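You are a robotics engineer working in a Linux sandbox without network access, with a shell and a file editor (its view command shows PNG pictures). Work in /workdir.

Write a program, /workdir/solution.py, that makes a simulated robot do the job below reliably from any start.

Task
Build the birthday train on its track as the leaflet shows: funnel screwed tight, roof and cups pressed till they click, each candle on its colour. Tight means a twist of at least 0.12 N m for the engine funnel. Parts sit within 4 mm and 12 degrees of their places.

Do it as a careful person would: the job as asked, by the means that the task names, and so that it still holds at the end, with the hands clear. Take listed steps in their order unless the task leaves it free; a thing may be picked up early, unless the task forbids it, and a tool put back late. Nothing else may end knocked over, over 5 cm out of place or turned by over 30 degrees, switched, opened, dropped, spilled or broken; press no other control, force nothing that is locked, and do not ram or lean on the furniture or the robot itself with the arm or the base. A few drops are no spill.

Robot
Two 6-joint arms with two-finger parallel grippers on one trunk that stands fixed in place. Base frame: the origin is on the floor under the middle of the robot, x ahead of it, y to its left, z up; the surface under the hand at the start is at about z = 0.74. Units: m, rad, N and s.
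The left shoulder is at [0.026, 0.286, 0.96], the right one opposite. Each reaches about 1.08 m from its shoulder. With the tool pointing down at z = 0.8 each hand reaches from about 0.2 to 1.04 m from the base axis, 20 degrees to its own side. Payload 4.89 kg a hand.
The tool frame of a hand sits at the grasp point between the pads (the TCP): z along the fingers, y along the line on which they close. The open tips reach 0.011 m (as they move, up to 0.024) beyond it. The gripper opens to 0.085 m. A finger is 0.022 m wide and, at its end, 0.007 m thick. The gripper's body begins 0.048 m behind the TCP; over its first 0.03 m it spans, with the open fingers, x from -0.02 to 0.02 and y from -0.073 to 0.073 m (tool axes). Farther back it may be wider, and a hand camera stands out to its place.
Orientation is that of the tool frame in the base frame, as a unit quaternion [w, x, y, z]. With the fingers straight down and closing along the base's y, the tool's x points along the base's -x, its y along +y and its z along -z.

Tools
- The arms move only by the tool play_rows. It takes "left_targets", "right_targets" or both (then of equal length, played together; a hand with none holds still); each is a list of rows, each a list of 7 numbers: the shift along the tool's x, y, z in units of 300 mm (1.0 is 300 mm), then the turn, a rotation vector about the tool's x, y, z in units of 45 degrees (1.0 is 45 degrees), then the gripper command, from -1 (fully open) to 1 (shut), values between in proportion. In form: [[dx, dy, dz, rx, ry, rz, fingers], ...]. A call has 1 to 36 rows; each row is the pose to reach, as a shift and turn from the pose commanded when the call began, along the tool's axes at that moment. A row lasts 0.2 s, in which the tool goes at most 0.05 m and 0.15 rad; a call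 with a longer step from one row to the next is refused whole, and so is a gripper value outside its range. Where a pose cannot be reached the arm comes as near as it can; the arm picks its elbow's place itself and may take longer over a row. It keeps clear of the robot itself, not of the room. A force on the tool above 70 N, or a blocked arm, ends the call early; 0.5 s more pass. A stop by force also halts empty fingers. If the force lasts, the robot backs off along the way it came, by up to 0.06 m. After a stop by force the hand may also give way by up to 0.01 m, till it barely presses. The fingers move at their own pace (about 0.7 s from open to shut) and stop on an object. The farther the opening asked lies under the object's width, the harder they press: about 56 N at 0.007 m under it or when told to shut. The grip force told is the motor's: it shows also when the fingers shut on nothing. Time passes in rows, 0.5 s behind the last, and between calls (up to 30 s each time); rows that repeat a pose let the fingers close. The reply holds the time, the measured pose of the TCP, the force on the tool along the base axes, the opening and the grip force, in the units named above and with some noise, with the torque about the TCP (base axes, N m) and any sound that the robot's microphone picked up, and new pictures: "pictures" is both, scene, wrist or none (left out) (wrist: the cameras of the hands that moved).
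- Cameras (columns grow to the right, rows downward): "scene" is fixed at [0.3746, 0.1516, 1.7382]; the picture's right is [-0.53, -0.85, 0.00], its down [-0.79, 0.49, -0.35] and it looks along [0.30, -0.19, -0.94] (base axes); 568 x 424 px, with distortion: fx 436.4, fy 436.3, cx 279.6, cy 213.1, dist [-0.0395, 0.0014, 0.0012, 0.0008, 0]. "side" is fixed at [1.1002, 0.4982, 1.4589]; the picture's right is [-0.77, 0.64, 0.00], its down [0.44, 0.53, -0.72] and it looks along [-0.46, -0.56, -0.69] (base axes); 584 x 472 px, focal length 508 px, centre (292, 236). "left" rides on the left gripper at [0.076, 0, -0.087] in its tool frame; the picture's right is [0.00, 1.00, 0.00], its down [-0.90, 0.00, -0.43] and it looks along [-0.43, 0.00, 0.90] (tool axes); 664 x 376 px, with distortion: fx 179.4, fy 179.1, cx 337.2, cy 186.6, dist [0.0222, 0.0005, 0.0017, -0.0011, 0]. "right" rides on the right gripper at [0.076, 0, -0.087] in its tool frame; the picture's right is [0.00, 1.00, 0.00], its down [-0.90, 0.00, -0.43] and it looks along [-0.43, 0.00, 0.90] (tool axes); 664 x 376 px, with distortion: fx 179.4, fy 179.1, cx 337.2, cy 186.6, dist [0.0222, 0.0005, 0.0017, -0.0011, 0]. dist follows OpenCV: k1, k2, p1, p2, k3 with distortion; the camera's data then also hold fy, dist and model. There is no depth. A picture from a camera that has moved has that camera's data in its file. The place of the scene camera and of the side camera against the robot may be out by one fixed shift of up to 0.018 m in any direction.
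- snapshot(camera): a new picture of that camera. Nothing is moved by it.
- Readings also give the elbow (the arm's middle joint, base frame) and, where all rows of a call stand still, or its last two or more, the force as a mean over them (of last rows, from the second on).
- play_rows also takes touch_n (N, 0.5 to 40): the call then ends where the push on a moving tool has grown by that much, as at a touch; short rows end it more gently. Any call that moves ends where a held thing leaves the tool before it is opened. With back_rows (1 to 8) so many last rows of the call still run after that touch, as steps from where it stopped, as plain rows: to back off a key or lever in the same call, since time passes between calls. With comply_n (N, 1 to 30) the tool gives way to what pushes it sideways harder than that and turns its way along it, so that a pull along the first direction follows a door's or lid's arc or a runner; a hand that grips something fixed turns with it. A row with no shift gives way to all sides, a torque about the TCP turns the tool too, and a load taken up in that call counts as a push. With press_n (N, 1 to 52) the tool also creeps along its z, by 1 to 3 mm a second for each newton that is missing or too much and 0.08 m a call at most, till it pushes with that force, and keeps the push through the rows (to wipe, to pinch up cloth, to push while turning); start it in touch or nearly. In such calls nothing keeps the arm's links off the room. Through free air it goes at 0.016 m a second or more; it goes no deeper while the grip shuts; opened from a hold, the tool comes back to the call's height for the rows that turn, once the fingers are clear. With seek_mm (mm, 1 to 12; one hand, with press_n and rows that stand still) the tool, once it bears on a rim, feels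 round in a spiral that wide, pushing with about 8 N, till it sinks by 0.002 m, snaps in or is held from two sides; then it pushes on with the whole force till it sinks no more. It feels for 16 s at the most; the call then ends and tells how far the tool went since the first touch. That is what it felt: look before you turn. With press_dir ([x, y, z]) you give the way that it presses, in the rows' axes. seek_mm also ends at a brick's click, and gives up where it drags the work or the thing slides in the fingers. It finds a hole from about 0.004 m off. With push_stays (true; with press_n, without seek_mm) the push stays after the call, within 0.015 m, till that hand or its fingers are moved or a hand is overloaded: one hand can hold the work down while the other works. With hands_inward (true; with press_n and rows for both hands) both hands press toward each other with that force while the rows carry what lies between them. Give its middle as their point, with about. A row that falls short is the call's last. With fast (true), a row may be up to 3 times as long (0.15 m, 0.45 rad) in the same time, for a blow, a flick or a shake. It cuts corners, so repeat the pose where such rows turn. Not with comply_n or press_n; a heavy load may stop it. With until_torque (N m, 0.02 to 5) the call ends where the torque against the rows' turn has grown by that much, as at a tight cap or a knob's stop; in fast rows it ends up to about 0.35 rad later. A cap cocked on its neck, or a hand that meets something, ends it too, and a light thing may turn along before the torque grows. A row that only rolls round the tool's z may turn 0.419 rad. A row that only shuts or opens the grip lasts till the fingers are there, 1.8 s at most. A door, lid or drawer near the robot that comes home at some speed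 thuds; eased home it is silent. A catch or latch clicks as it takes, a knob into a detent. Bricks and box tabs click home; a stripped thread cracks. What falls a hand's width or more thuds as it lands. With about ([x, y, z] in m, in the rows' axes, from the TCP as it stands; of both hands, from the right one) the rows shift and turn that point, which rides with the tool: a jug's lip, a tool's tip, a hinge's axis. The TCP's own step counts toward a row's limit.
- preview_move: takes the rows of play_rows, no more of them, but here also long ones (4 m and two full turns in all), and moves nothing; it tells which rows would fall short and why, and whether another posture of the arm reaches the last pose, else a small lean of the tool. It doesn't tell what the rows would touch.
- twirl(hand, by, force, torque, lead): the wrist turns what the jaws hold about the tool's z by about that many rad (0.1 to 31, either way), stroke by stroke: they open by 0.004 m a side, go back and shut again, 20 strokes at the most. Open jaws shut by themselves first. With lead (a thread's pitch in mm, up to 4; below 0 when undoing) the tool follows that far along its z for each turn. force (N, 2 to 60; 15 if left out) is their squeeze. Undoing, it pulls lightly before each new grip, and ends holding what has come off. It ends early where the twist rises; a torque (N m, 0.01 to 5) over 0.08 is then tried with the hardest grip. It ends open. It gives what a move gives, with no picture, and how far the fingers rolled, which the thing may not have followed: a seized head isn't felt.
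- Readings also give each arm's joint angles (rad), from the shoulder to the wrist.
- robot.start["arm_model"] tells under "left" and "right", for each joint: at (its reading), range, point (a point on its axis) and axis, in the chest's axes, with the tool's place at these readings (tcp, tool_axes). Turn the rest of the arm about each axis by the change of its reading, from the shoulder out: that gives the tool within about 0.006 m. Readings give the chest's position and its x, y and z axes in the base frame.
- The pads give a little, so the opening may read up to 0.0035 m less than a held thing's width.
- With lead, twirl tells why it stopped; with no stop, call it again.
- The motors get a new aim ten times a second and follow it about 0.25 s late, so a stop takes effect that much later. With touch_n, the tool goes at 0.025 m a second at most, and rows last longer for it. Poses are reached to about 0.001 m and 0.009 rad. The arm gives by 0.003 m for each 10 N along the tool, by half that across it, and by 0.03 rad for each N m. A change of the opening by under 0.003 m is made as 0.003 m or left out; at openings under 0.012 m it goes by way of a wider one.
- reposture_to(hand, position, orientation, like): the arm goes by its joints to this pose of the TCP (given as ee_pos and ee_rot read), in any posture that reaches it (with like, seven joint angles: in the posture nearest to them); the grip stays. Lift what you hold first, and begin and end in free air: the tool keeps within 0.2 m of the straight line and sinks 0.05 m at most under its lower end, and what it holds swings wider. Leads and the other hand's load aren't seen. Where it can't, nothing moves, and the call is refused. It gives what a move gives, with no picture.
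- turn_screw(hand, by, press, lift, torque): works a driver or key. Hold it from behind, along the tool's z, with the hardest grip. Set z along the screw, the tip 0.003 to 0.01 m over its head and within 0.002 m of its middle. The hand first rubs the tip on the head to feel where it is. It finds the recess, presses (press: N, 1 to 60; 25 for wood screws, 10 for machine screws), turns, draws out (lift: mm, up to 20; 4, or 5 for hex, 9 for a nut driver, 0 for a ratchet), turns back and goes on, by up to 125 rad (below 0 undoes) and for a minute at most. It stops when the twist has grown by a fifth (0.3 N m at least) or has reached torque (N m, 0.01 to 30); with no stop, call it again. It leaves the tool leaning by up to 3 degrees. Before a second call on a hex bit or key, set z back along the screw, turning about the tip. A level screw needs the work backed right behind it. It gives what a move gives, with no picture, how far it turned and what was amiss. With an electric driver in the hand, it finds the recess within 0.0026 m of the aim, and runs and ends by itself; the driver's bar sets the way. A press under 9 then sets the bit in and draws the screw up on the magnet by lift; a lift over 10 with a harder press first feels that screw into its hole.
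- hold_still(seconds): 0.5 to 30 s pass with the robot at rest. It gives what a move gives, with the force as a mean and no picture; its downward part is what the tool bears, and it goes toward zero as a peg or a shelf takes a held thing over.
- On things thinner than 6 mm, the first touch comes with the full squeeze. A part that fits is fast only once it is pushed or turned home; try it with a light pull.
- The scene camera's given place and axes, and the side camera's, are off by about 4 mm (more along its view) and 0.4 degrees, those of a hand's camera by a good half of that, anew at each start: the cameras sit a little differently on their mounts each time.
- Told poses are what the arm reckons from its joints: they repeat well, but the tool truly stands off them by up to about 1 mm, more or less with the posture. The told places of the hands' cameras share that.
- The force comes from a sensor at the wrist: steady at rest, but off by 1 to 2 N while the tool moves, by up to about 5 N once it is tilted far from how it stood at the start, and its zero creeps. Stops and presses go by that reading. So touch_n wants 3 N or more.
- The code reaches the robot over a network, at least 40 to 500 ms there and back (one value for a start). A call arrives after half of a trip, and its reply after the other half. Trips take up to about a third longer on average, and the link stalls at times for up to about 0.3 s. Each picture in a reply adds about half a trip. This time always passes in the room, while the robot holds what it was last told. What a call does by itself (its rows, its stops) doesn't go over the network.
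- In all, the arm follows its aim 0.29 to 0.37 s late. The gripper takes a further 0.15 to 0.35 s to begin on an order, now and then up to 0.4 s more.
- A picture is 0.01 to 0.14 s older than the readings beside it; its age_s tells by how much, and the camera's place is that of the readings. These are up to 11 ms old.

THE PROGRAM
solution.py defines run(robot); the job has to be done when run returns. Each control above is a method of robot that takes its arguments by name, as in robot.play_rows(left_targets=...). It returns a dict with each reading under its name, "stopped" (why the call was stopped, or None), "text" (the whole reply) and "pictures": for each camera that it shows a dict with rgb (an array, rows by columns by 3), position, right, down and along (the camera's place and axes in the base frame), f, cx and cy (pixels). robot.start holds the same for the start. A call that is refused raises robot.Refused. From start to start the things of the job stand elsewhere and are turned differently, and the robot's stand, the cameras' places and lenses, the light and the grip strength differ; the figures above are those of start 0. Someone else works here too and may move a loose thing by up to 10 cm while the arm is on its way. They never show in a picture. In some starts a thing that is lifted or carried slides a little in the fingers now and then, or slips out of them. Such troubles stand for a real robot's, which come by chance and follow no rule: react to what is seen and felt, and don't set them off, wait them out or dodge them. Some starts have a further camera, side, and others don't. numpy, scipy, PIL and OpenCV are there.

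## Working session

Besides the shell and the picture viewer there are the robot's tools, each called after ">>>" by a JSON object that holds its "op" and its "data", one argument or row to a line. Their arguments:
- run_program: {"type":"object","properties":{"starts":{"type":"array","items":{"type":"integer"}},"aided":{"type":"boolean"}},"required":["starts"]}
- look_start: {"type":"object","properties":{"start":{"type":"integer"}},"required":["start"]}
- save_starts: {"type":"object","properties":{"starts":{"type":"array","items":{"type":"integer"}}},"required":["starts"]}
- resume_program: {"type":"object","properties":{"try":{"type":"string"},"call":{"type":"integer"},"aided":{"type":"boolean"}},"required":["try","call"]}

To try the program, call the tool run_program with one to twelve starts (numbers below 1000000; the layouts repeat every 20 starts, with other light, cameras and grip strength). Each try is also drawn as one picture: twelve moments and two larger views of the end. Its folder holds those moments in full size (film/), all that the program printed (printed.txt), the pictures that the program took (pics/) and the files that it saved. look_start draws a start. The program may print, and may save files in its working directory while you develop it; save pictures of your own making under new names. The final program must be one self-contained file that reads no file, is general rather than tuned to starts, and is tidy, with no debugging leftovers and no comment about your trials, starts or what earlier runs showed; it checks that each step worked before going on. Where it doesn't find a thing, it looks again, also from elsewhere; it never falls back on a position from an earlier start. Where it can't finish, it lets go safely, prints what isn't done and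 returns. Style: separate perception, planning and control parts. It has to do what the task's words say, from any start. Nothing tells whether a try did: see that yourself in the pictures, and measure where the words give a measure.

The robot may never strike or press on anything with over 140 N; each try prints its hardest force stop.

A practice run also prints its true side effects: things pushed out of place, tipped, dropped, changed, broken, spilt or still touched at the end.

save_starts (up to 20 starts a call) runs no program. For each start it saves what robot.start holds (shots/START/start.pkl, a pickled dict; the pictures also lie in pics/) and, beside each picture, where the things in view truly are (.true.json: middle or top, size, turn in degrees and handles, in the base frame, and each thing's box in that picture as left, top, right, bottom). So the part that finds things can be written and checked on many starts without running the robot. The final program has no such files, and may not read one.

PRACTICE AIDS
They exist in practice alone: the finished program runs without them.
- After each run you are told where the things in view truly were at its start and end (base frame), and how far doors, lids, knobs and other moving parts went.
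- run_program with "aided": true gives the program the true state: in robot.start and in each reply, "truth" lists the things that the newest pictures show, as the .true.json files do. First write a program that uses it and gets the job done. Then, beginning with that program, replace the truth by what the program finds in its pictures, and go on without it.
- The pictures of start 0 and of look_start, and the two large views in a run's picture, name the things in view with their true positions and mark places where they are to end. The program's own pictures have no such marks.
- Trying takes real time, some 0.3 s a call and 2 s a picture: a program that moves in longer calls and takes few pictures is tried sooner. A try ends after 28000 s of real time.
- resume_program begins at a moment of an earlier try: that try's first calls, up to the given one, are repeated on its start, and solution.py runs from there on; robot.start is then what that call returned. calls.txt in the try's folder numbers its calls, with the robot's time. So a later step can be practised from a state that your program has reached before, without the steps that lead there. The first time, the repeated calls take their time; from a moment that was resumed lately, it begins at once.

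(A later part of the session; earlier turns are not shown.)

View /workdir/view/a.png

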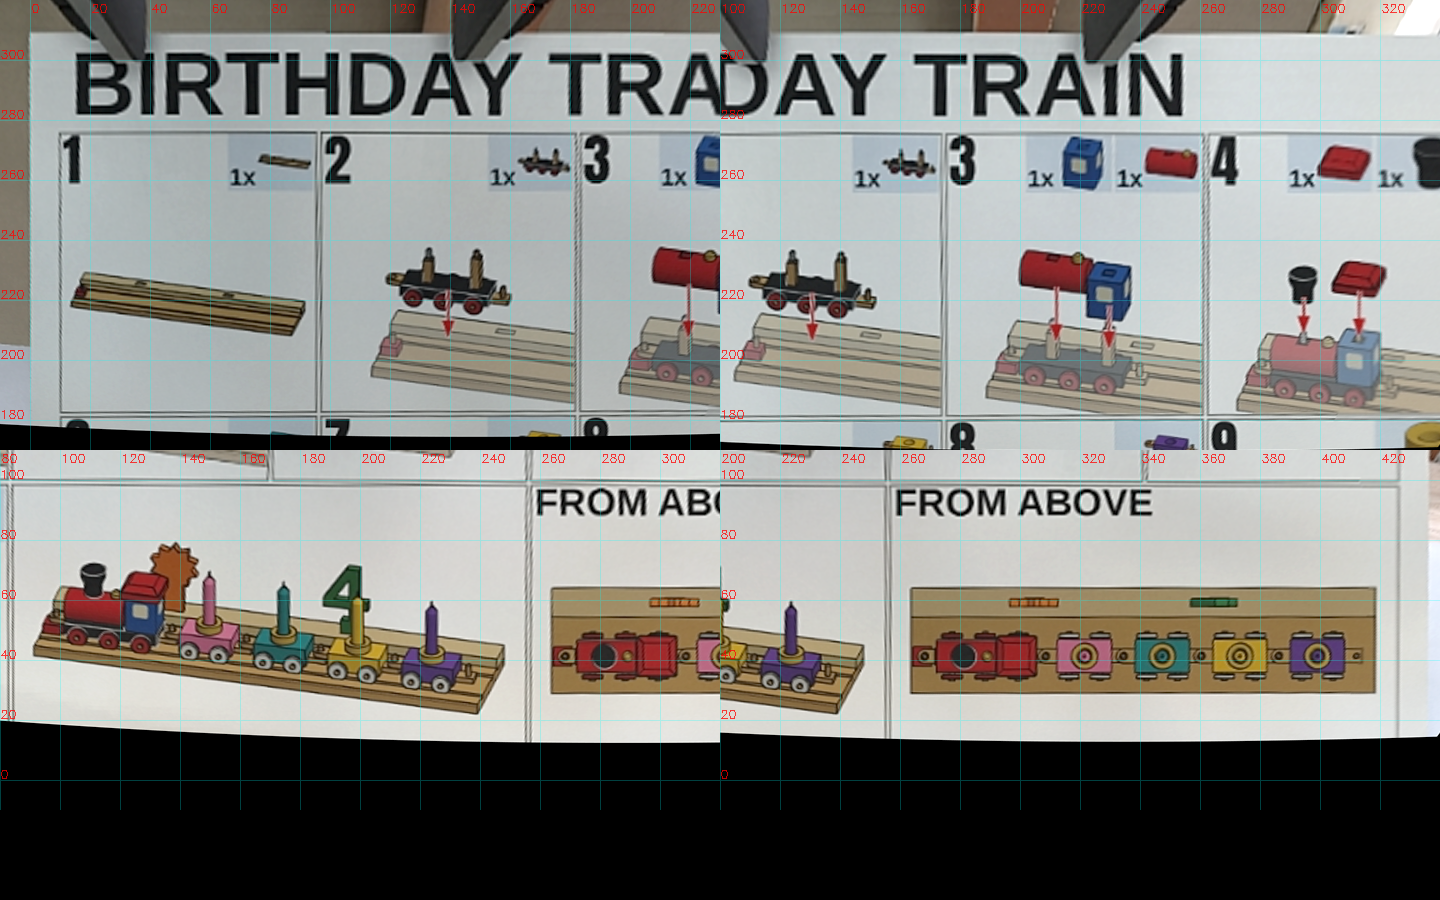

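```bash
cd /workdir; ls; ls src dev runs; wc -l src/* dev/*.py; cat src/a_geometry.py
```

```text
dev
pics
runs
shots
solution.py
src
start0
view
dev:
base0.py
bundle.py
e1.py
e2.py
e3.py
e4.py
fit1.pkl
fit1.py
fit2.pkl
fit2.py
fit3.py
geo.py
lib.py
pshapes.py
show.py
truth.py
up.py

runs:
002_start0
003_start0
004_start1
005_start1

src:
a_geometry.py
b0_gripper.py
c_vision.py
  207 src/a_geometry.py
   19 src/b0_gripper.py
  199 src/c_vision.py
   50 dev/base0.py
   69 dev/bundle.py
   19 dev/e1.py
   30 dev/e2.py
   59 dev/e3.py
   31 dev/e4.py
   17 dev/fit1.py
   28 dev/fit2.py
   22 dev/fit3.py
   35 dev/geo.py
   19 dev/lib.py
   74 dev/pshapes.py
   13 dev/show.py
   15 dev/truth.py
    6 dev/up.py
  912 total
"""Build the birthday train on its track, in the order of the leaflet.

The file has four layers:
  shapes      solid models of the kit and the gripper, made of convex pieces
  perception  finds these models in the pictures and measures their poses
  planning    arm kinematics, collision tests and the choice of grasps
  control     motions, insertions and the checks after each step

Lengths are in metres and poses are 4x4 matrices, except in the shape
definitions, which are in millimetres.
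"""
import functools
import itertools
from dataclasses import dataclass, field

import cv2
import numpy as np
from scipy.spatial.transform import Rotation

MM = 0.001
DEG = np.pi / 180
UP = np.array([0.0, 0.0, 1.0])
TABLE_Z = 0.74


# =============================================================================
# Rigid motions
# =============================================================================

def pose(position=(0, 0, 0), rotation=None):
    T = np.eye(4)
    T[:3, 3] = position
    if rotation is not None:
        T[:3, :3] = rotation
    return T


def turn(rotvec):
    return cv2.Rodrigues(np.asarray(rotvec, float))[0]


def turn_z(angle):
    return turn([0.0, 0.0, angle])


def rotvec_of(R):
    return Rotation.from_matrix(R[:3, :3]).as_rotvec()


def inverse(T):
    return pose(-T[:3, :3].T @ T[:3, 3], T[:3, :3].T)


def apply(T, points):
    return np.asarray(points, float) @ T[:3, :3].T + T[:3, 3]


def shifted(T, shift):
    return pose(T[:3, 3] + shift, T[:3, :3])


def raised(T, height):
    return shifted(T, height * UP)


def unit(v):
    return v / (np.linalg.norm(v, axis=-1, keepdims=True) + 1e-12)


def heading(T):
    return np.arctan2(T[1, 0], T[0, 0])


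def wrap(angle, period=2 * np.pi):
    return (angle + period / 2) % period - period / 2


def angle_between(a, b):
    return np.arccos(np.clip(unit(a) @ unit(b), -1, 1))


# =============================================================================
# Shapes
# =============================================================================

HOLE = "hole"


class Piece:
    """A convex solid through a stack of rings (mm); of material HOLE, it is cut out."""

    def __init__(self, rings, material, smooth=False):
        self.rings = rings = np.asarray(rings, float) * MM
        self.material = material
        m, n, _ = rings.shape
        ahead = np.roll(rings, -1, 1)
        caps = np.cross(rings, ahead).sum(1)[[0, -1]]
        sides = np.cross(ahead[1:] - rings[:-1], rings[1:] - ahead[:-1]).reshape(-1, 3)
        on_face = np.vstack([rings[0, 0], rings[-1, 0], rings[:-1].reshape(-1, 3)])
        normals = np.vstack([caps, sides])
        normals /= np.linalg.norm(normals, axis=1, keepdims=True)
        normals *= np.sign(((on_face - rings.mean((0, 1))) * normals).sum(1))[:, None]
        self.normals, self.offsets = normals, (normals * on_face).sum(1)
        face = 2 + np.arange((m - 1) * n).reshape(m - 1, n)
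        below = np.vstack([np.zeros(n, int), face]).ravel()
        above = np.vstack([face, np.ones(n, int)]).ravel()
        self.starts = np.vstack([rings.reshape(-1, 3), rings[:-1].reshape(-1, 3)])
        self.ends = np.vstack([ahead.reshape(-1, 3), rings[1:].reshape(-1, 3)])
        self.left = normals[np.concatenate([below, np.roll(face, 1, 1).ravel()])]
        self.right = normals[np.concatenate([above, face.ravel()])]
        self.sharp = (self.left * self.right).sum(1) < np.cos(25 * DEG)
        if smooth:
            self.sharp[m * n:] = False


def ring(outline, level, axis="z"):
    """A flat outline at `level` along an axis; it lies in the two other axes, in their order."""
    return np.insert(np.asarray(outline, float), "xyz".index(axis), level, axis=1)


def prism(outline, low, high, material, axis="z", smooth=False):
    return Piece([ring(outline, low, axis), ring(outline, high, axis)], material, smooth)


def rectangle(x0, x1, y0, y1):
    return [(x0, y0), (x1, y0), (x1, y1), (x0, y1)]


def box(x0, x1, y0, y1, z0, z1, material):
    return prism(rectangle(x0, x1, y0, y1), z0, z1, material)


def arc(centre, radius, first, last, count):
    angles = np.linspace(first, last, count) * DEG
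    return np.asarray(centre) + radius * np.stack([np.cos(angles), np.sin(angles)], 1)


def lathe(profile, material, centre=(0, 0), axis="z", sides=24):
    """A round piece from its (radius, level) profile."""
    grow = 1 + (np.pi / sides) ** 2 / 3
    return Piece([ring(arc(centre, r * grow, 0, 360, sides + 1)[:-1], z, axis) for r, z in profile],
                 material, True)


def square_post(profile, material, x=0.0):
    """A square piece from its (half width, level) profile."""
    return Piece([ring(rectangle(x - h, x + h, -h, h), z) for h, z in profile], material)


def rounded_rectangle(x0, x1, y0, y1, r):
    return np.vstack([arc((x1 - r, y1 - r), r, 0, 90, 3), arc((x0 + r, y1 - r), r, 90, 180, 3),
                      arc((x0 + r, y0 + r), r, 180, 270, 3), arc((x1 - r, y0 + r), r, 270, 360, 3)])


class Solid:
    """A union of convex pieces less its holes."""

    def __init__(self, pieces):
        self.pieces = pieces = sorted(pieces, key=lambda p: p.material == HOLE)
        self.count = sum(p.material != HOLE for p in pieces)
        self.materials = np.array([p.material for p in pieces])
        for name in ("normals", "offsets", "starts", "ends", "left", "right", "sharp"):
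            setattr(self, name, np.concatenate([getattr(p, name) for p in pieces]))
        sizes = [len(p.offsets) for p in pieces]
        self.first_face = np.cumsum([0] + sizes[:-1])
        self.piece_of_face = np.repeat(np.arange(len(pieces)), sizes)
        self.edge_of_hole = np.repeat(self.materials == HOLE, [len(p.starts) for p in pieces])
        self.vertices = np.vstack([p.rings.reshape(-1, 3) for p in pieces[:self.count]])
        self.low, self.high = self.vertices.min(0), self.vertices.max(0)
        self.centre = (self.low + self.high) / 2
        self.radius = np.linalg.norm(self.vertices - self.centre, axis=1).max()

    def cast(self, origin, rays):
        """Distance, material and normal where unit rays from one origin first hit."""
        depth = np.full(len(rays), np.inf)
        material = np.full(len(rays), "", "U8")
        normal = np.zeros((len(rays), 3))
        to_centre = self.centre - origin
        near = np.flatnonzero(to_centre @ to_centre - (rays @ to_centre) ** 2 < self.radius ** 2)
        if not len(near):
            return depth, material, normal
        slope = (rays[near] @ self.normals.T).astype(np.float32)
        slope[np.abs(slope) < 1e-9] = 1e-9
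        reach = (self.offsets - self.normals @ origin).astype(np.float32) / slope
        entering = np.where(slope < 0, reach, np.float32(-9))
        enter = np.maximum.reduceat(entering, self.first_face, 1)
        leave = np.minimum.reduceat(np.where(slope > 0, reach, np.float32(9)), self.first_face, 1)
        start = enter[:, :self.count]
        inside = np.zeros(start.shape, bool)
        for _, k in itertools.product(range(2), range(self.count, len(self.pieces))):
            cut = (enter[:, k, None] < start + 0.02 * MM) & (start < leave[:, k, None])
            start = np.where(cut, leave[:, k, None], start)
            inside |= cut
        start = np.where((start < leave[:, :self.count] - 0.03 * MM) & (start > 0), start, np.inf)
        piece = start.argmin(1)
        rows = np.arange(len(near))
        face = np.where(self.piece_of_face == piece[:, None], entering, -99).argmax(1)
        depth[near] = start[rows, piece]
        material[near] = np.where(inside[rows, piece], HOLE, self.materials[piece])
        material[np.isinf(depth)] = ""
        normal[near] = self.normals[face]
        return depth, material, normal

    def distance(self, points):
        """A lower bound of each point's distance from the solid, holes taken as filled."""
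        planes = points @ self.normals.T - self.offsets
        return np.maximum.reduceat(planes, self.first_face, 1)[:, :self.count].min(1)
```

```bash
cd /workdir; cat src/b0_gripper.py src/c_vision.py; cat dev/pshapes.py
```

```text
def tip_of(gap):
    """How far the fingertips reach beyond the TCP at an opening."""
    return np.sqrt(0.0575 ** 2 - (gap / 2 - 0.0057) ** 2) - 0.033


@functools.lru_cache(256)
def finger_shapes(gap_mm, grow=0.0):
    """Both fingers and the body as the hand's own camera sees them, in the tool frame."""
    g, tip = gap_mm / 2, tip_of(gap_mm * MM) / MM
    pieces = [box(-20 - grow, 20 + grow, -74, 74, -100, -48 + grow, "black")]
    for s in (-1, 1):
        pieces += [
            box(-11 - grow, 11 + grow, s * (g - grow / 3), s * (g + 7 + grow), tip - 38, tip + grow, "black"),
            box(-8 - grow, 8 + grow, s * (g + 5), s * (g + 14 + grow), tip - 38, tip - 5 + grow, "black"),
            prism([(s * (g - grow), tip - 37 + grow), (s * (g + 31 + grow), tip - 42 + grow),
                   (s * (72 + grow), -60), (s * min(g - grow, 5), -60)], -19 - grow, 19 + grow, "black", "x")]
    return Solid(pieces)


# =============================================================================
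# Perception: pictures, colours and model fitting
# =============================================================================

# Hue (degrees) with its tolerance, then the ranges of saturation and of brightness;
# colours are taken relative to the grey table top.
COLOURS = {
    "red": (356, 10, 0.50, 1.00, 0.25, 1.70),
    "pink": (328, 12, 0.28, 0.70, 0.55, 1.90),
    "purple": (268, 14, 0.35, 0.85, 0.35, 1.60),
    "blue": (212, 10, 0.45, 1.00, 0.25, 1.50),
    "teal": (177, 10, 0.45, 1.00, 0.25, 1.40),
    "green": (132, 14, 0.40, 1.00, 0.25, 1.30),
    "yellow": (46, 5, 0.65, 1.00, 0.50, 1.90),
    "brass": (43, 8, 0.58, 1.00, 0.25, 1.80),
    "orange": (25, 5, 0.72, 1.00, 0.45, 1.90),
    "wood": (34, 6, 0.36, 0.72, 0.35, 1.70),
    "groove": (34, 7, 0.36, 0.80, 0.15, 1.30),
    "maple": (40, 7, 0.25, 0.62, 0.40, 1.70),
    "paper": (0, 180, 0.00, 0.18, 0.65, 2.20),
    "print": (36, 8, 0.40, 0.85, 0.30, 1.60),
    "cream": (50, 25, 0.08, 0.35, 0.60, 1.90),
    "white": (0, 180, 0.00, 0.22, 0.70, 2.20),
    "steel": (0, 180, 0.00, 0.30, 0.40, 1.70),
    "black": (0, 180, 0.00, 0.30, 0.00, 0.50),
    "table": (0, 180, 0.00, 0.14, 0.55, 1.30),
    HOLE: (0, 180, 0.00, 1.00, 0.00, 0.50),
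}


def to_hsv(rgb):
    hsv = cv2.cvtColor(np.ascontiguousarray(rgb, np.float32).reshape(-1, 1, 3), cv2.COLOR_RGB2HSV)
    return hsv.reshape(rgb.shape)


def likeness(hsv, limits):
    """How well colours fit rows of COLOURS, from 0 to 1."""
    hue, tolerance, s0, s1, v0, v1 = np.moveaxis(np.asarray(limits, np.float32), -1, 0)
    h, s, v = np.moveaxis(hsv, -1, 0)
    chroma = s * v
    miss = (np.maximum(np.abs(wrap(h - hue, 360)) - tolerance, 0) / (3 + 1 / (chroma + 0.05))) ** 2
    miss += (np.maximum(np.maximum(s0 - s, s - s1), 0) / (0.05 + 0.02 / (v + 0.05))) ** 2
    miss += (np.maximum(np.maximum(v0 - v, v - v1), 0) / 0.07) ** 2
    return np.exp(-miss / 2)


def limits_of(materials):
    names, index = np.unique(materials, return_inverse=True)
    return np.array([COLOURS[name or "table"] for name in names], np.float32)[index]


class View:
    """A picture with its camera; `blockers` are (solid, pose) pairs that ride in front of it."""

    def __init__(self, picture, camera, blockers=()):
        self.camera, self.blockers = camera, list(blockers)
        self.focal = np.array([picture["f"], picture.get("fy", picture["f"])], float)
        self.middle = np.array([picture["cx"], picture["cy"]], float)
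        self.dist = np.array(picture.get("dist", np.zeros(5)), float)
        rgb = np.asarray(picture["rgb"], np.float32)
        self.size = np.array(rgb.shape[1::-1])
        self.rgb = rgb / self.table_colour(rgb)
        self.maps = {}

    def table_colour(self, rgb):
        """The commonest light grey among the pixels that look at the table top."""
        pixels = np.mgrid[0:self.size[0]:6, 0:self.size[1]:6].reshape(2, -1).T
        colours = cv2.blur(rgb, (5, 5))[pixels[:, 1], pixels[:, 0]]
        rays = self.rays(pixels)
        spots = self.on_level(pixels, TABLE_Z)
        grey = (np.ptp(colours, axis=1) < 0.25 * colours.max(1)) & (colours.max(1) > 60)
        on_table = grey & (rays[:, 2] < -0.6) & (np.abs(spots[:, :2] - (0.7, 0)) < 0.5).all(1)
        return np.median(colours[on_table if on_table.sum() > 50 else grey | ~grey.any()], axis=0)

    def project(self, points):
        local = apply(inverse(self.camera), points)
        xy = np.clip(local[..., :2] / np.maximum(local[..., 2:], 1e-4), -3, 3)
        x, y = xy[..., 0], xy[..., 1]
        k1, k2, p1, p2, k3 = self.dist
        r2 = x * x + y * y
        radial = 1 + r2 * (k1 + r2 * (k2 + r2 * k3))
        bent = np.stack([x * radial + 2 * p1 * x * y + p2 * (r2 + 2 * x * x),
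                         y * radial + p1 * (r2 + 2 * y * y) + 2 * p2 * x * y], -1)
        return bent * self.focal + self.middle

    def rays(self, pixels):
        flat = (np.asarray(pixels, float).reshape(-1, 1, 2) - self.middle) / self.focal
        xy = cv2.undistortPoints(flat, np.eye(3), self.dist).reshape(-1, 2)
        return unit(np.column_stack([xy, np.ones(len(xy))])) @ self.camera[:3, :3].T

    def on_level(self, pixels, z):
        rays = self.rays(pixels)
        return self.camera[:3, 3] + rays * ((z - self.camera[2, 3]) / np.minimum(rays[:, 2:], -1e-3))

    def contains(self, pixels, margin=3):
        return ((pixels > margin) & (pixels < self.size - 1 - margin)).all(-1)

    def sample(self, image, pixels):
        grid = pixels.reshape(len(pixels), -1, 2).astype(np.float32)
        values = cv2.remap(image, grid, None, cv2.INTER_LINEAR, borderMode=cv2.BORDER_REPLICATE)
        return values.reshape(pixels.shape[:-1] + image.shape[2:])

    def colour_map(self, material):
        if "hsv" not in self.maps:
            self.maps["hsv"] = to_hsv(cv2.GaussianBlur(self.rgb, (0, 0), 0.7))
        if material not in self.maps:
            self.maps[material] = likeness(self.maps["hsv"], COLOURS[material]).astype(np.float32)
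        return self.maps[material]

    def cast(self, solid, T, rays):
        return solid.cast(apply(inverse(T), self.camera[:3, 3]), rays @ T[:3, :3])

    def first_hit(self, things, rays):
        """Distance and material of the nearest of several (solid, pose) pairs along each ray."""
        depth, material = np.full(len(rays), np.inf), np.full(len(rays), "", "U8")
        for solid, T in things:
            d, m, _ = self.cast(solid, T, rays)
            material = np.where(d < depth, m, material)
            depth = np.minimum(depth, d)
        return depth, material


@dataclass
class Edges:
    """Points on the edges of a solid that a view should show, with the materials on both sides."""
    index: np.ndarray
    share: np.ndarray
    points: np.ndarray
    across: np.ndarray
    sides: np.ndarray


def visible_edges(view, solid, T, others=(), most=350, clear=1.8):
    eye = apply(inverse(T), view.camera[:3, 3])
    facing = [((eye - solid.starts) * n).sum(1) > 0 for n in (solid.left, solid.right)]
    index = np.flatnonzero((facing[0] != facing[1]) | (solid.sharp & (facing[0] | solid.edge_of_hole)))
    a, b = solid.starts[index], solid.ends[index]
    length = np.linalg.norm(view.project(apply(T, a)) - view.project(apply(T, b)), axis=1)
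    length = np.minimum(length, 60 + np.minimum(length, 600) / 10)
    marks = np.arange(0.5, length.sum(), max(1.5, length.sum() / (3 * most)))
    ends = np.cumsum(length)
    k = np.searchsorted(ends, marks)
    share = 1 - (ends[k] - marks) / length[k]
    points = a[k] + share[:, None] * (b - a)[k]
    pixels = view.project(apply(T, points))
    along = unit(view.project(apply(T, points + 0.1 * MM * unit(b - a)[k])) - pixels)
    across = along[:, ::-1] * (1, -1)
    keep = np.flatnonzero(view.contains(pixels, 6))
    if not len(keep):
        return Edges(keep, share[keep], points[keep], across[keep], np.zeros((0, 2), "U8"))
    steps = np.array([-clear, -0.3, 0.3, clear])
    rays = view.rays(pixels[keep, None] + steps[:, None] * across[keep, None])
    depth, material, normal = view.cast(solid, T, rays)
    other_depth, other_material = view.first_hit(list(others) + view.blockers, rays)
    distance = np.linalg.norm(points[keep] - eye, axis=1)[:, None]
    hidden = (other_depth.reshape(-1, 4) < distance - 1.5 * MM).any(1)
    behind = other_depth < depth - 1.5 * MM
    material = np.where(behind, other_material, material).reshape(-1, 4)
    normal = np.where(behind[:, None], 0, normal).reshape(-1, 4, 3)
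    in_front = (depth.reshape(-1, 4)[:, 1:3] > 0.99 * distance).any(1)
    agree = (normal[:, :-1] * normal[:, 1:]).sum(2)
    crease = (agree[:, 1] < 0.85) & (agree[:, [0, 2]] > 0.9).all(1) & (material[:, 1] != HOLE)
    clean = (material[:, 0] == material[:, 1]) & (material[:, 2] == material[:, 3])
    good = in_front & ~hidden & clean & ((material[:, 1] != material[:, 2]) | crease)
    keep = keep[good]
    return Edges(index[k[keep]], share[keep], points[keep], across[keep], material[good, 1:3])


def find_edges(view, edges, T, span):
    """Where the picture shows each edge point, searched across it, and the weight of that find."""
    pixels = view.project(apply(T, edges.points))
    steps = np.arange(-span - 2, span + 2.01, 0.5)
    line = pixels[:, None] + steps[:, None] * edges.across[:, None]
    along = edges.across[:, None, ::-1] * (0.8, -0.8)
    profile = sum(view.sample(view.rgb, line + k * along) for k in (-1, 0, 1)) / 3
    profile = cv2.GaussianBlur(profile, (5, 1), 1.0)
    contrast = np.linalg.norm(profile[:, 5:-3] - profile[:, 3:-5], axis=2)
    hsv = to_hsv(profile)
    beside = hsv[:, :-8], hsv[:, 8:]
    limits = [limits_of(edges.sides[:, k])[:, None] for k in (0, 1)]
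    score = contrast * np.exp(-(steps[4:-4] / span) ** 2)
    for k in (0, 1):
        fits = likeness(beside[k], limits[k])
        unknown = (edges.sides[:, k] == "")[:, None]
        score *= 0.02 + np.where(unknown, np.maximum(fits, 1 - likeness(beside[k], limits[1 - k])), fits)
        shaded = np.isin(edges.sides[:, k], (HOLE, "groove"))[:, None]
        score *= ~shaded | (beside[k][..., 2] < beside[1 - k][..., 2])
    peak = (contrast[:, 1:-1] >= contrast[:, :-2]) & (contrast[:, 1:-1] > contrast[:, 2:])
    score = score[:, 1:-1] * peak
    best = score.argmax(1)
    rows = np.arange(len(best))
    before, top, after = (contrast[rows, best + k] for k in range(3))
    offset = steps[5:-5][best] + 0.25 * np.clip((after - before) / (2 * top - before - after + 1e-9), -1, 1)
    strength = score[rows, best] * np.exp((offset / span) ** 2)
    weight = strength ** 2 / (strength ** 2 + 0.1 ** 2)
    weight *= np.where(edges.sides[:, 0] == edges.sides[:, 1], 0.4, 1.0)
    return pixels + offset[:, None] * edges.across, weight
# parametric shapes for dimension fitting
def running_gear(p,axles,colour):
    out=[]
    for x in axles:
        for s in (-1,1):
            r=p['wr']
            out.append(lathe([(r-.8,s*p['wi']),(r,s*(p['wi']+.8)),(r,s*(p['wo']-.8)),(r-.8,s*p['wo'])],colour,(x,p['wz']),'y',16))
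            out.append(lathe([(p['hub'],s*17),(p['hub'],s*24.5)],'wood',(x,p['wz']),'y',8))
    return out
def couplings(p,half):
    e=half+p['eye']; w=p['tw']; q=half+p['pin']
    return [prism(np.vstack([arc((-e,0),w,90,270,9),[(-half,-w),(-half,w)]]),p['e0'],p['e1'],'wood',smooth=True),
            lathe([(p['er'],p['e0']),(p['er'],p['e1'])],HOLE,(-e,0),sides=16),
            box(half,half+p['pl'],-p['pw'],p['pw'],p['p0'],p['p1'],'wood'),
            lathe([(p['pr'],p['p1']),(p['pr'],p['pt']-1.5),(p['pr']-1.3,p['pt'])],'wood',(q,0),sides=12)]
GEAR=dict(wr=10,wi=18,wo=23,wz=10,hub=2.5,eye=12,tw=7,pin=12,e0=15,e1=20.5,er=3.8,pl=19,pw=7,p0=8,p1=14,pr=3,pt=27)
def wagon(p,c='pink'):
    return Solid([box(-p['hl'],p['hl'],-p['hw'],p['hw'],p['b0'],28,c),lathe([(p['sr'],17),(p['sr'],28)],HOLE)]+running_gear(p,(-p['ax'],p['ax']),'white')+couplings(p,p['hl']))
def chassis(p):
    return Solid([box(-p['hl'],p['hl'],-p['hw'],p['hw'],p['b0'],p['b1'],'black'),
        square_post([(p['fh'],p['b1']),(p['fh'],p['ft']-2),(p['fh']-1.5,p['ft'])],'wood',p['fx']),
        lathe([(p['sr'],p['ft']),(p['sr'],p['st'])],'steel',(p['fx'],0),sides=12),
        square_post([(p['rh'],p['b1']),(p['rh'],p['rt']-2),(p['rh']-1.5,p['rt'])],'wood',p['rx']),
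        lathe([(p['gr'],p['rt']),(p['gr'],67),(p['gr']-.8,68)],'wood',(p['rx'],0),sides=12)]+running_gear(p,(-p['ax'],0,p['ax']),'red')+couplings(p,p['hl']))
def boiler(p):
    a=np.degrees(np.arcsin(p['h']/2/p['r']))
    o=np.vstack([arc((0,p['h']/2),p['r'],-a,a,9),arc((0,p['h']/2),p['r'],180-a,180+a,9)])
    return Solid([prism(o,p['x0'],p['x1'],'red','x',True),square_post([(p['hh'],0),(p['hh'],p['h'])],HOLE),
        lathe([(p['dr'],p['h']),(p['dr'],p['dt']-3),(p['dr']-3,p['dt'])],'brass',(p['dx'],0),sides=16),
        lathe([(p['fr'],p['x0']-p['ft']),(p['fr'],p['x0'])],'brass',(0,p['h']/2),'x',16)])
def cab(p):
    h=p['h']; w=rounded_rectangle(-p['ww'],p['ww'],p['w0'],p['w1'],2.5)
    return Solid([prism(rounded_rectangle(-h,h,-h,h,1.5),0,p['t'],'blue',smooth=True),square_post([(p['hh'],0),(p['hh'],p['t'])],HOLE)]+[prism(w,-h-.1,h+.1,'cream',a,True) for a in 'xy'][:0]
      +[prism(w,s*(h-1),s*(h+.1),'cream',a,True) for a in 'xy' for s in(-1,1)])
def roof(p):
    h=p['h']
    return Solid([prism(rounded_rectangle(-h,h,-h,h,1.5),0,p['e'],'red',smooth=True),Piece([ring(rectangle(-h+.5,h-.5,-h+.5,h-.5),p['e']),ring(rectangle(-p['tx'],p['tx'],-p['ty'],p['ty']),p['t'])],'red')])
def funnel(p):
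    return Solid([lathe([(p['r0'],0),(p['r0'],p['z0'])],'black'),lathe([(p['r0'],p['z0']),(p['r1'],p['z1']),(p['r1'],p['t'])],'black')])
def cup(p):
    return Solid([lathe([(p['r0']-1,0),(p['r0'],1),(p['r0'],p['z0'])],'brass'),lathe([(p['r1'],p['z0']),(p['r1'],p['t'])],'brass'),lathe([(p['hr'],3),(p['hr'],p['t'])],HOLE)])
def candle(p,c='teal'):
    return Solid([lathe([(p['r']-.8,0),(p['r'],.8),(p['r'],p['z0']),(1.5,p['z1'])],c,sides=16)])
def sun(p):
    t=p['t']; c=np.array([0,p['cz']]); tips=arc(c,p['ro'],90,450,11); dips=arc(c,p['ri'],72,432,11)
    return Solid([prism(rectangle(-p['sw'],p['sw'],0,60),-t,t,'orange','y')]+[prism([c,dips[k],tips[k],dips[k+1]],-t,t,'orange','y') for k in range(10)])
def four(p):
    t=p['t']; w=p['sw']
    P=lambda o:prism(o,-t,t,'green','y')
    return Solid([P(rectangle(-w,w,0,p['f'])),P(rectangle(p['a'],w,p['f'],92)),P(rectangle(p['l'],p['r'],p['b0'],p['b1'])),P([(p['l'],p['b1']),(p['il'],p['b1']),(p['a'],p['it']),(p['a'],92),(p['tl'],92)])])
def track(p):
    x0,x1=p['x0'],p['x1']; g0,g1=p['g0'],p['g1']
    B=lambda y0,y1,z0,z1,m='wood':box(x0,x1,y0,y1,z0,z1,m)
    return Solid([B(p['y0'],-g1,0,p['z']),B(-g0,g0,0,p['z']),B(g1,p['y1'],0,p['z']),B(-g1,-g0,0,p['gz'],'groove'),B(g0,g1,0,p['gz'],'groove'),B(p['yb'],p['y1'],p['z'],p['t'],'maple'),
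        box(p['bx0'],p['bx1'],-p['bw'],p['bw'],p['z'],p['bt'],'red'),lathe([(3,p['bt']),(3,p['pt']-1.5),(1.7,p['pt'])],'wood',sides=12)]
        +[box(p[k]-p['sl'],p[k]+p['sl'],p['sy']-p['sw'],p['sy']+p['sw'],15,p['t'],HOLE) for k in('s0','s1')])
def crack(p):
    return Solid([prism(rounded_rectangle(-p['l'],p['l'],-p['w'],p['w'],3),0,p['t'],'wood',smooth=True)]+[lathe([(p['hr'],5),(p['hr'],p['t'])],HOLE,(k*p['s'],0),sides=16) for k in(-1.5,-.5,.5,1.5)])
def frack(p):
    return Solid([prism(rounded_rectangle(-p['l'],p['l'],-p['w'],p['w'],3),0,p['t'],'wood',smooth=True)]+[box(p[k]-10.5,p[k]+10.5,-4.5,4.5,5,p['t'],HOLE) for k in('s0','s1')])
PAR=dict(wagon=dict(GEAR,hl=28,hw=17,b0=8,sr=9,ax=16),
 chassis=dict(GEAR,hl=50,hw=17,b0=8,b1=22,ax=34,fh=5,ft=51,fx=-21,sr=2.5,st=62,rh=5,rt=61,rx=33,gr=3),
 boiler=dict(h=29,r=16.5,x0=-30,x1=33,hh=5.5,dr=6,dt=37,dx=22,fr=9,ft=1),
 cab=dict(h=17,t=40,hh=5.5,ww=8,w0=17,w1=34),roof=dict(h=21,e=9,tx=14,ty=14,t=15),
 funnel=dict(r0=9,z0=12,r1=13,z1=22,t=29),cup=dict(r0=8.75,z0=9.5,r1=13.5,t=19,hr=6.5),candle=dict(r=6,z0=63,z1=70),
 sun=dict(t=4,cz=66,ro=26,ri=19,sw=10),four=dict(t=4,sw=10,f=30,a=-1,l=-29,r=19,b0=44,b1=54,il=-17,it=77,tl=-3),
 track=dict(x0=-12,x1=466,g0=16.5,g1=25.5,y0=-40,y1=68,yb=40,gz=10,z=13,t=27,bx0=-11,bx1=7,bw=9.7,bt=24.5,pt=38,s0=112,s1=302,sl=10.5,sy=54,sw=4.5),
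 crack=dict(l=84,w=20,t=20,hr=6.5,s=42),frack=dict(l=65,w=18,t=24,s0=-32,s1=36))
def leaflet(p):
    l=p['lean']*DEG; R=turn([-l,0,0])
    def sheet(o,y0,y1,m): return Piece([ring(o,y,'y')@R.T for y in(y0,y1)],m)
    return Solid([sheet(rectangle(0,p['w'],0,p['h']),0,2,'paper'),sheet(rectangle(p['a0'],p['a1'],p['b0'],p['b1']),-.2,0,'print'),
       sheet([(p['q0'],p['r0']),(p['q1'],p['r1']),(p['q2'],p['r2']),(p['q3'],p['r3'])],-.2,0,'print')])
PAR['leaflet']=dict(lean=29,w=432,h=310,a0=258,a1=415,b0=25,b1=60,q0=102,r0=40,q1=236,r1=22,q2=245,r2=46,q3=110,r3=62)
```

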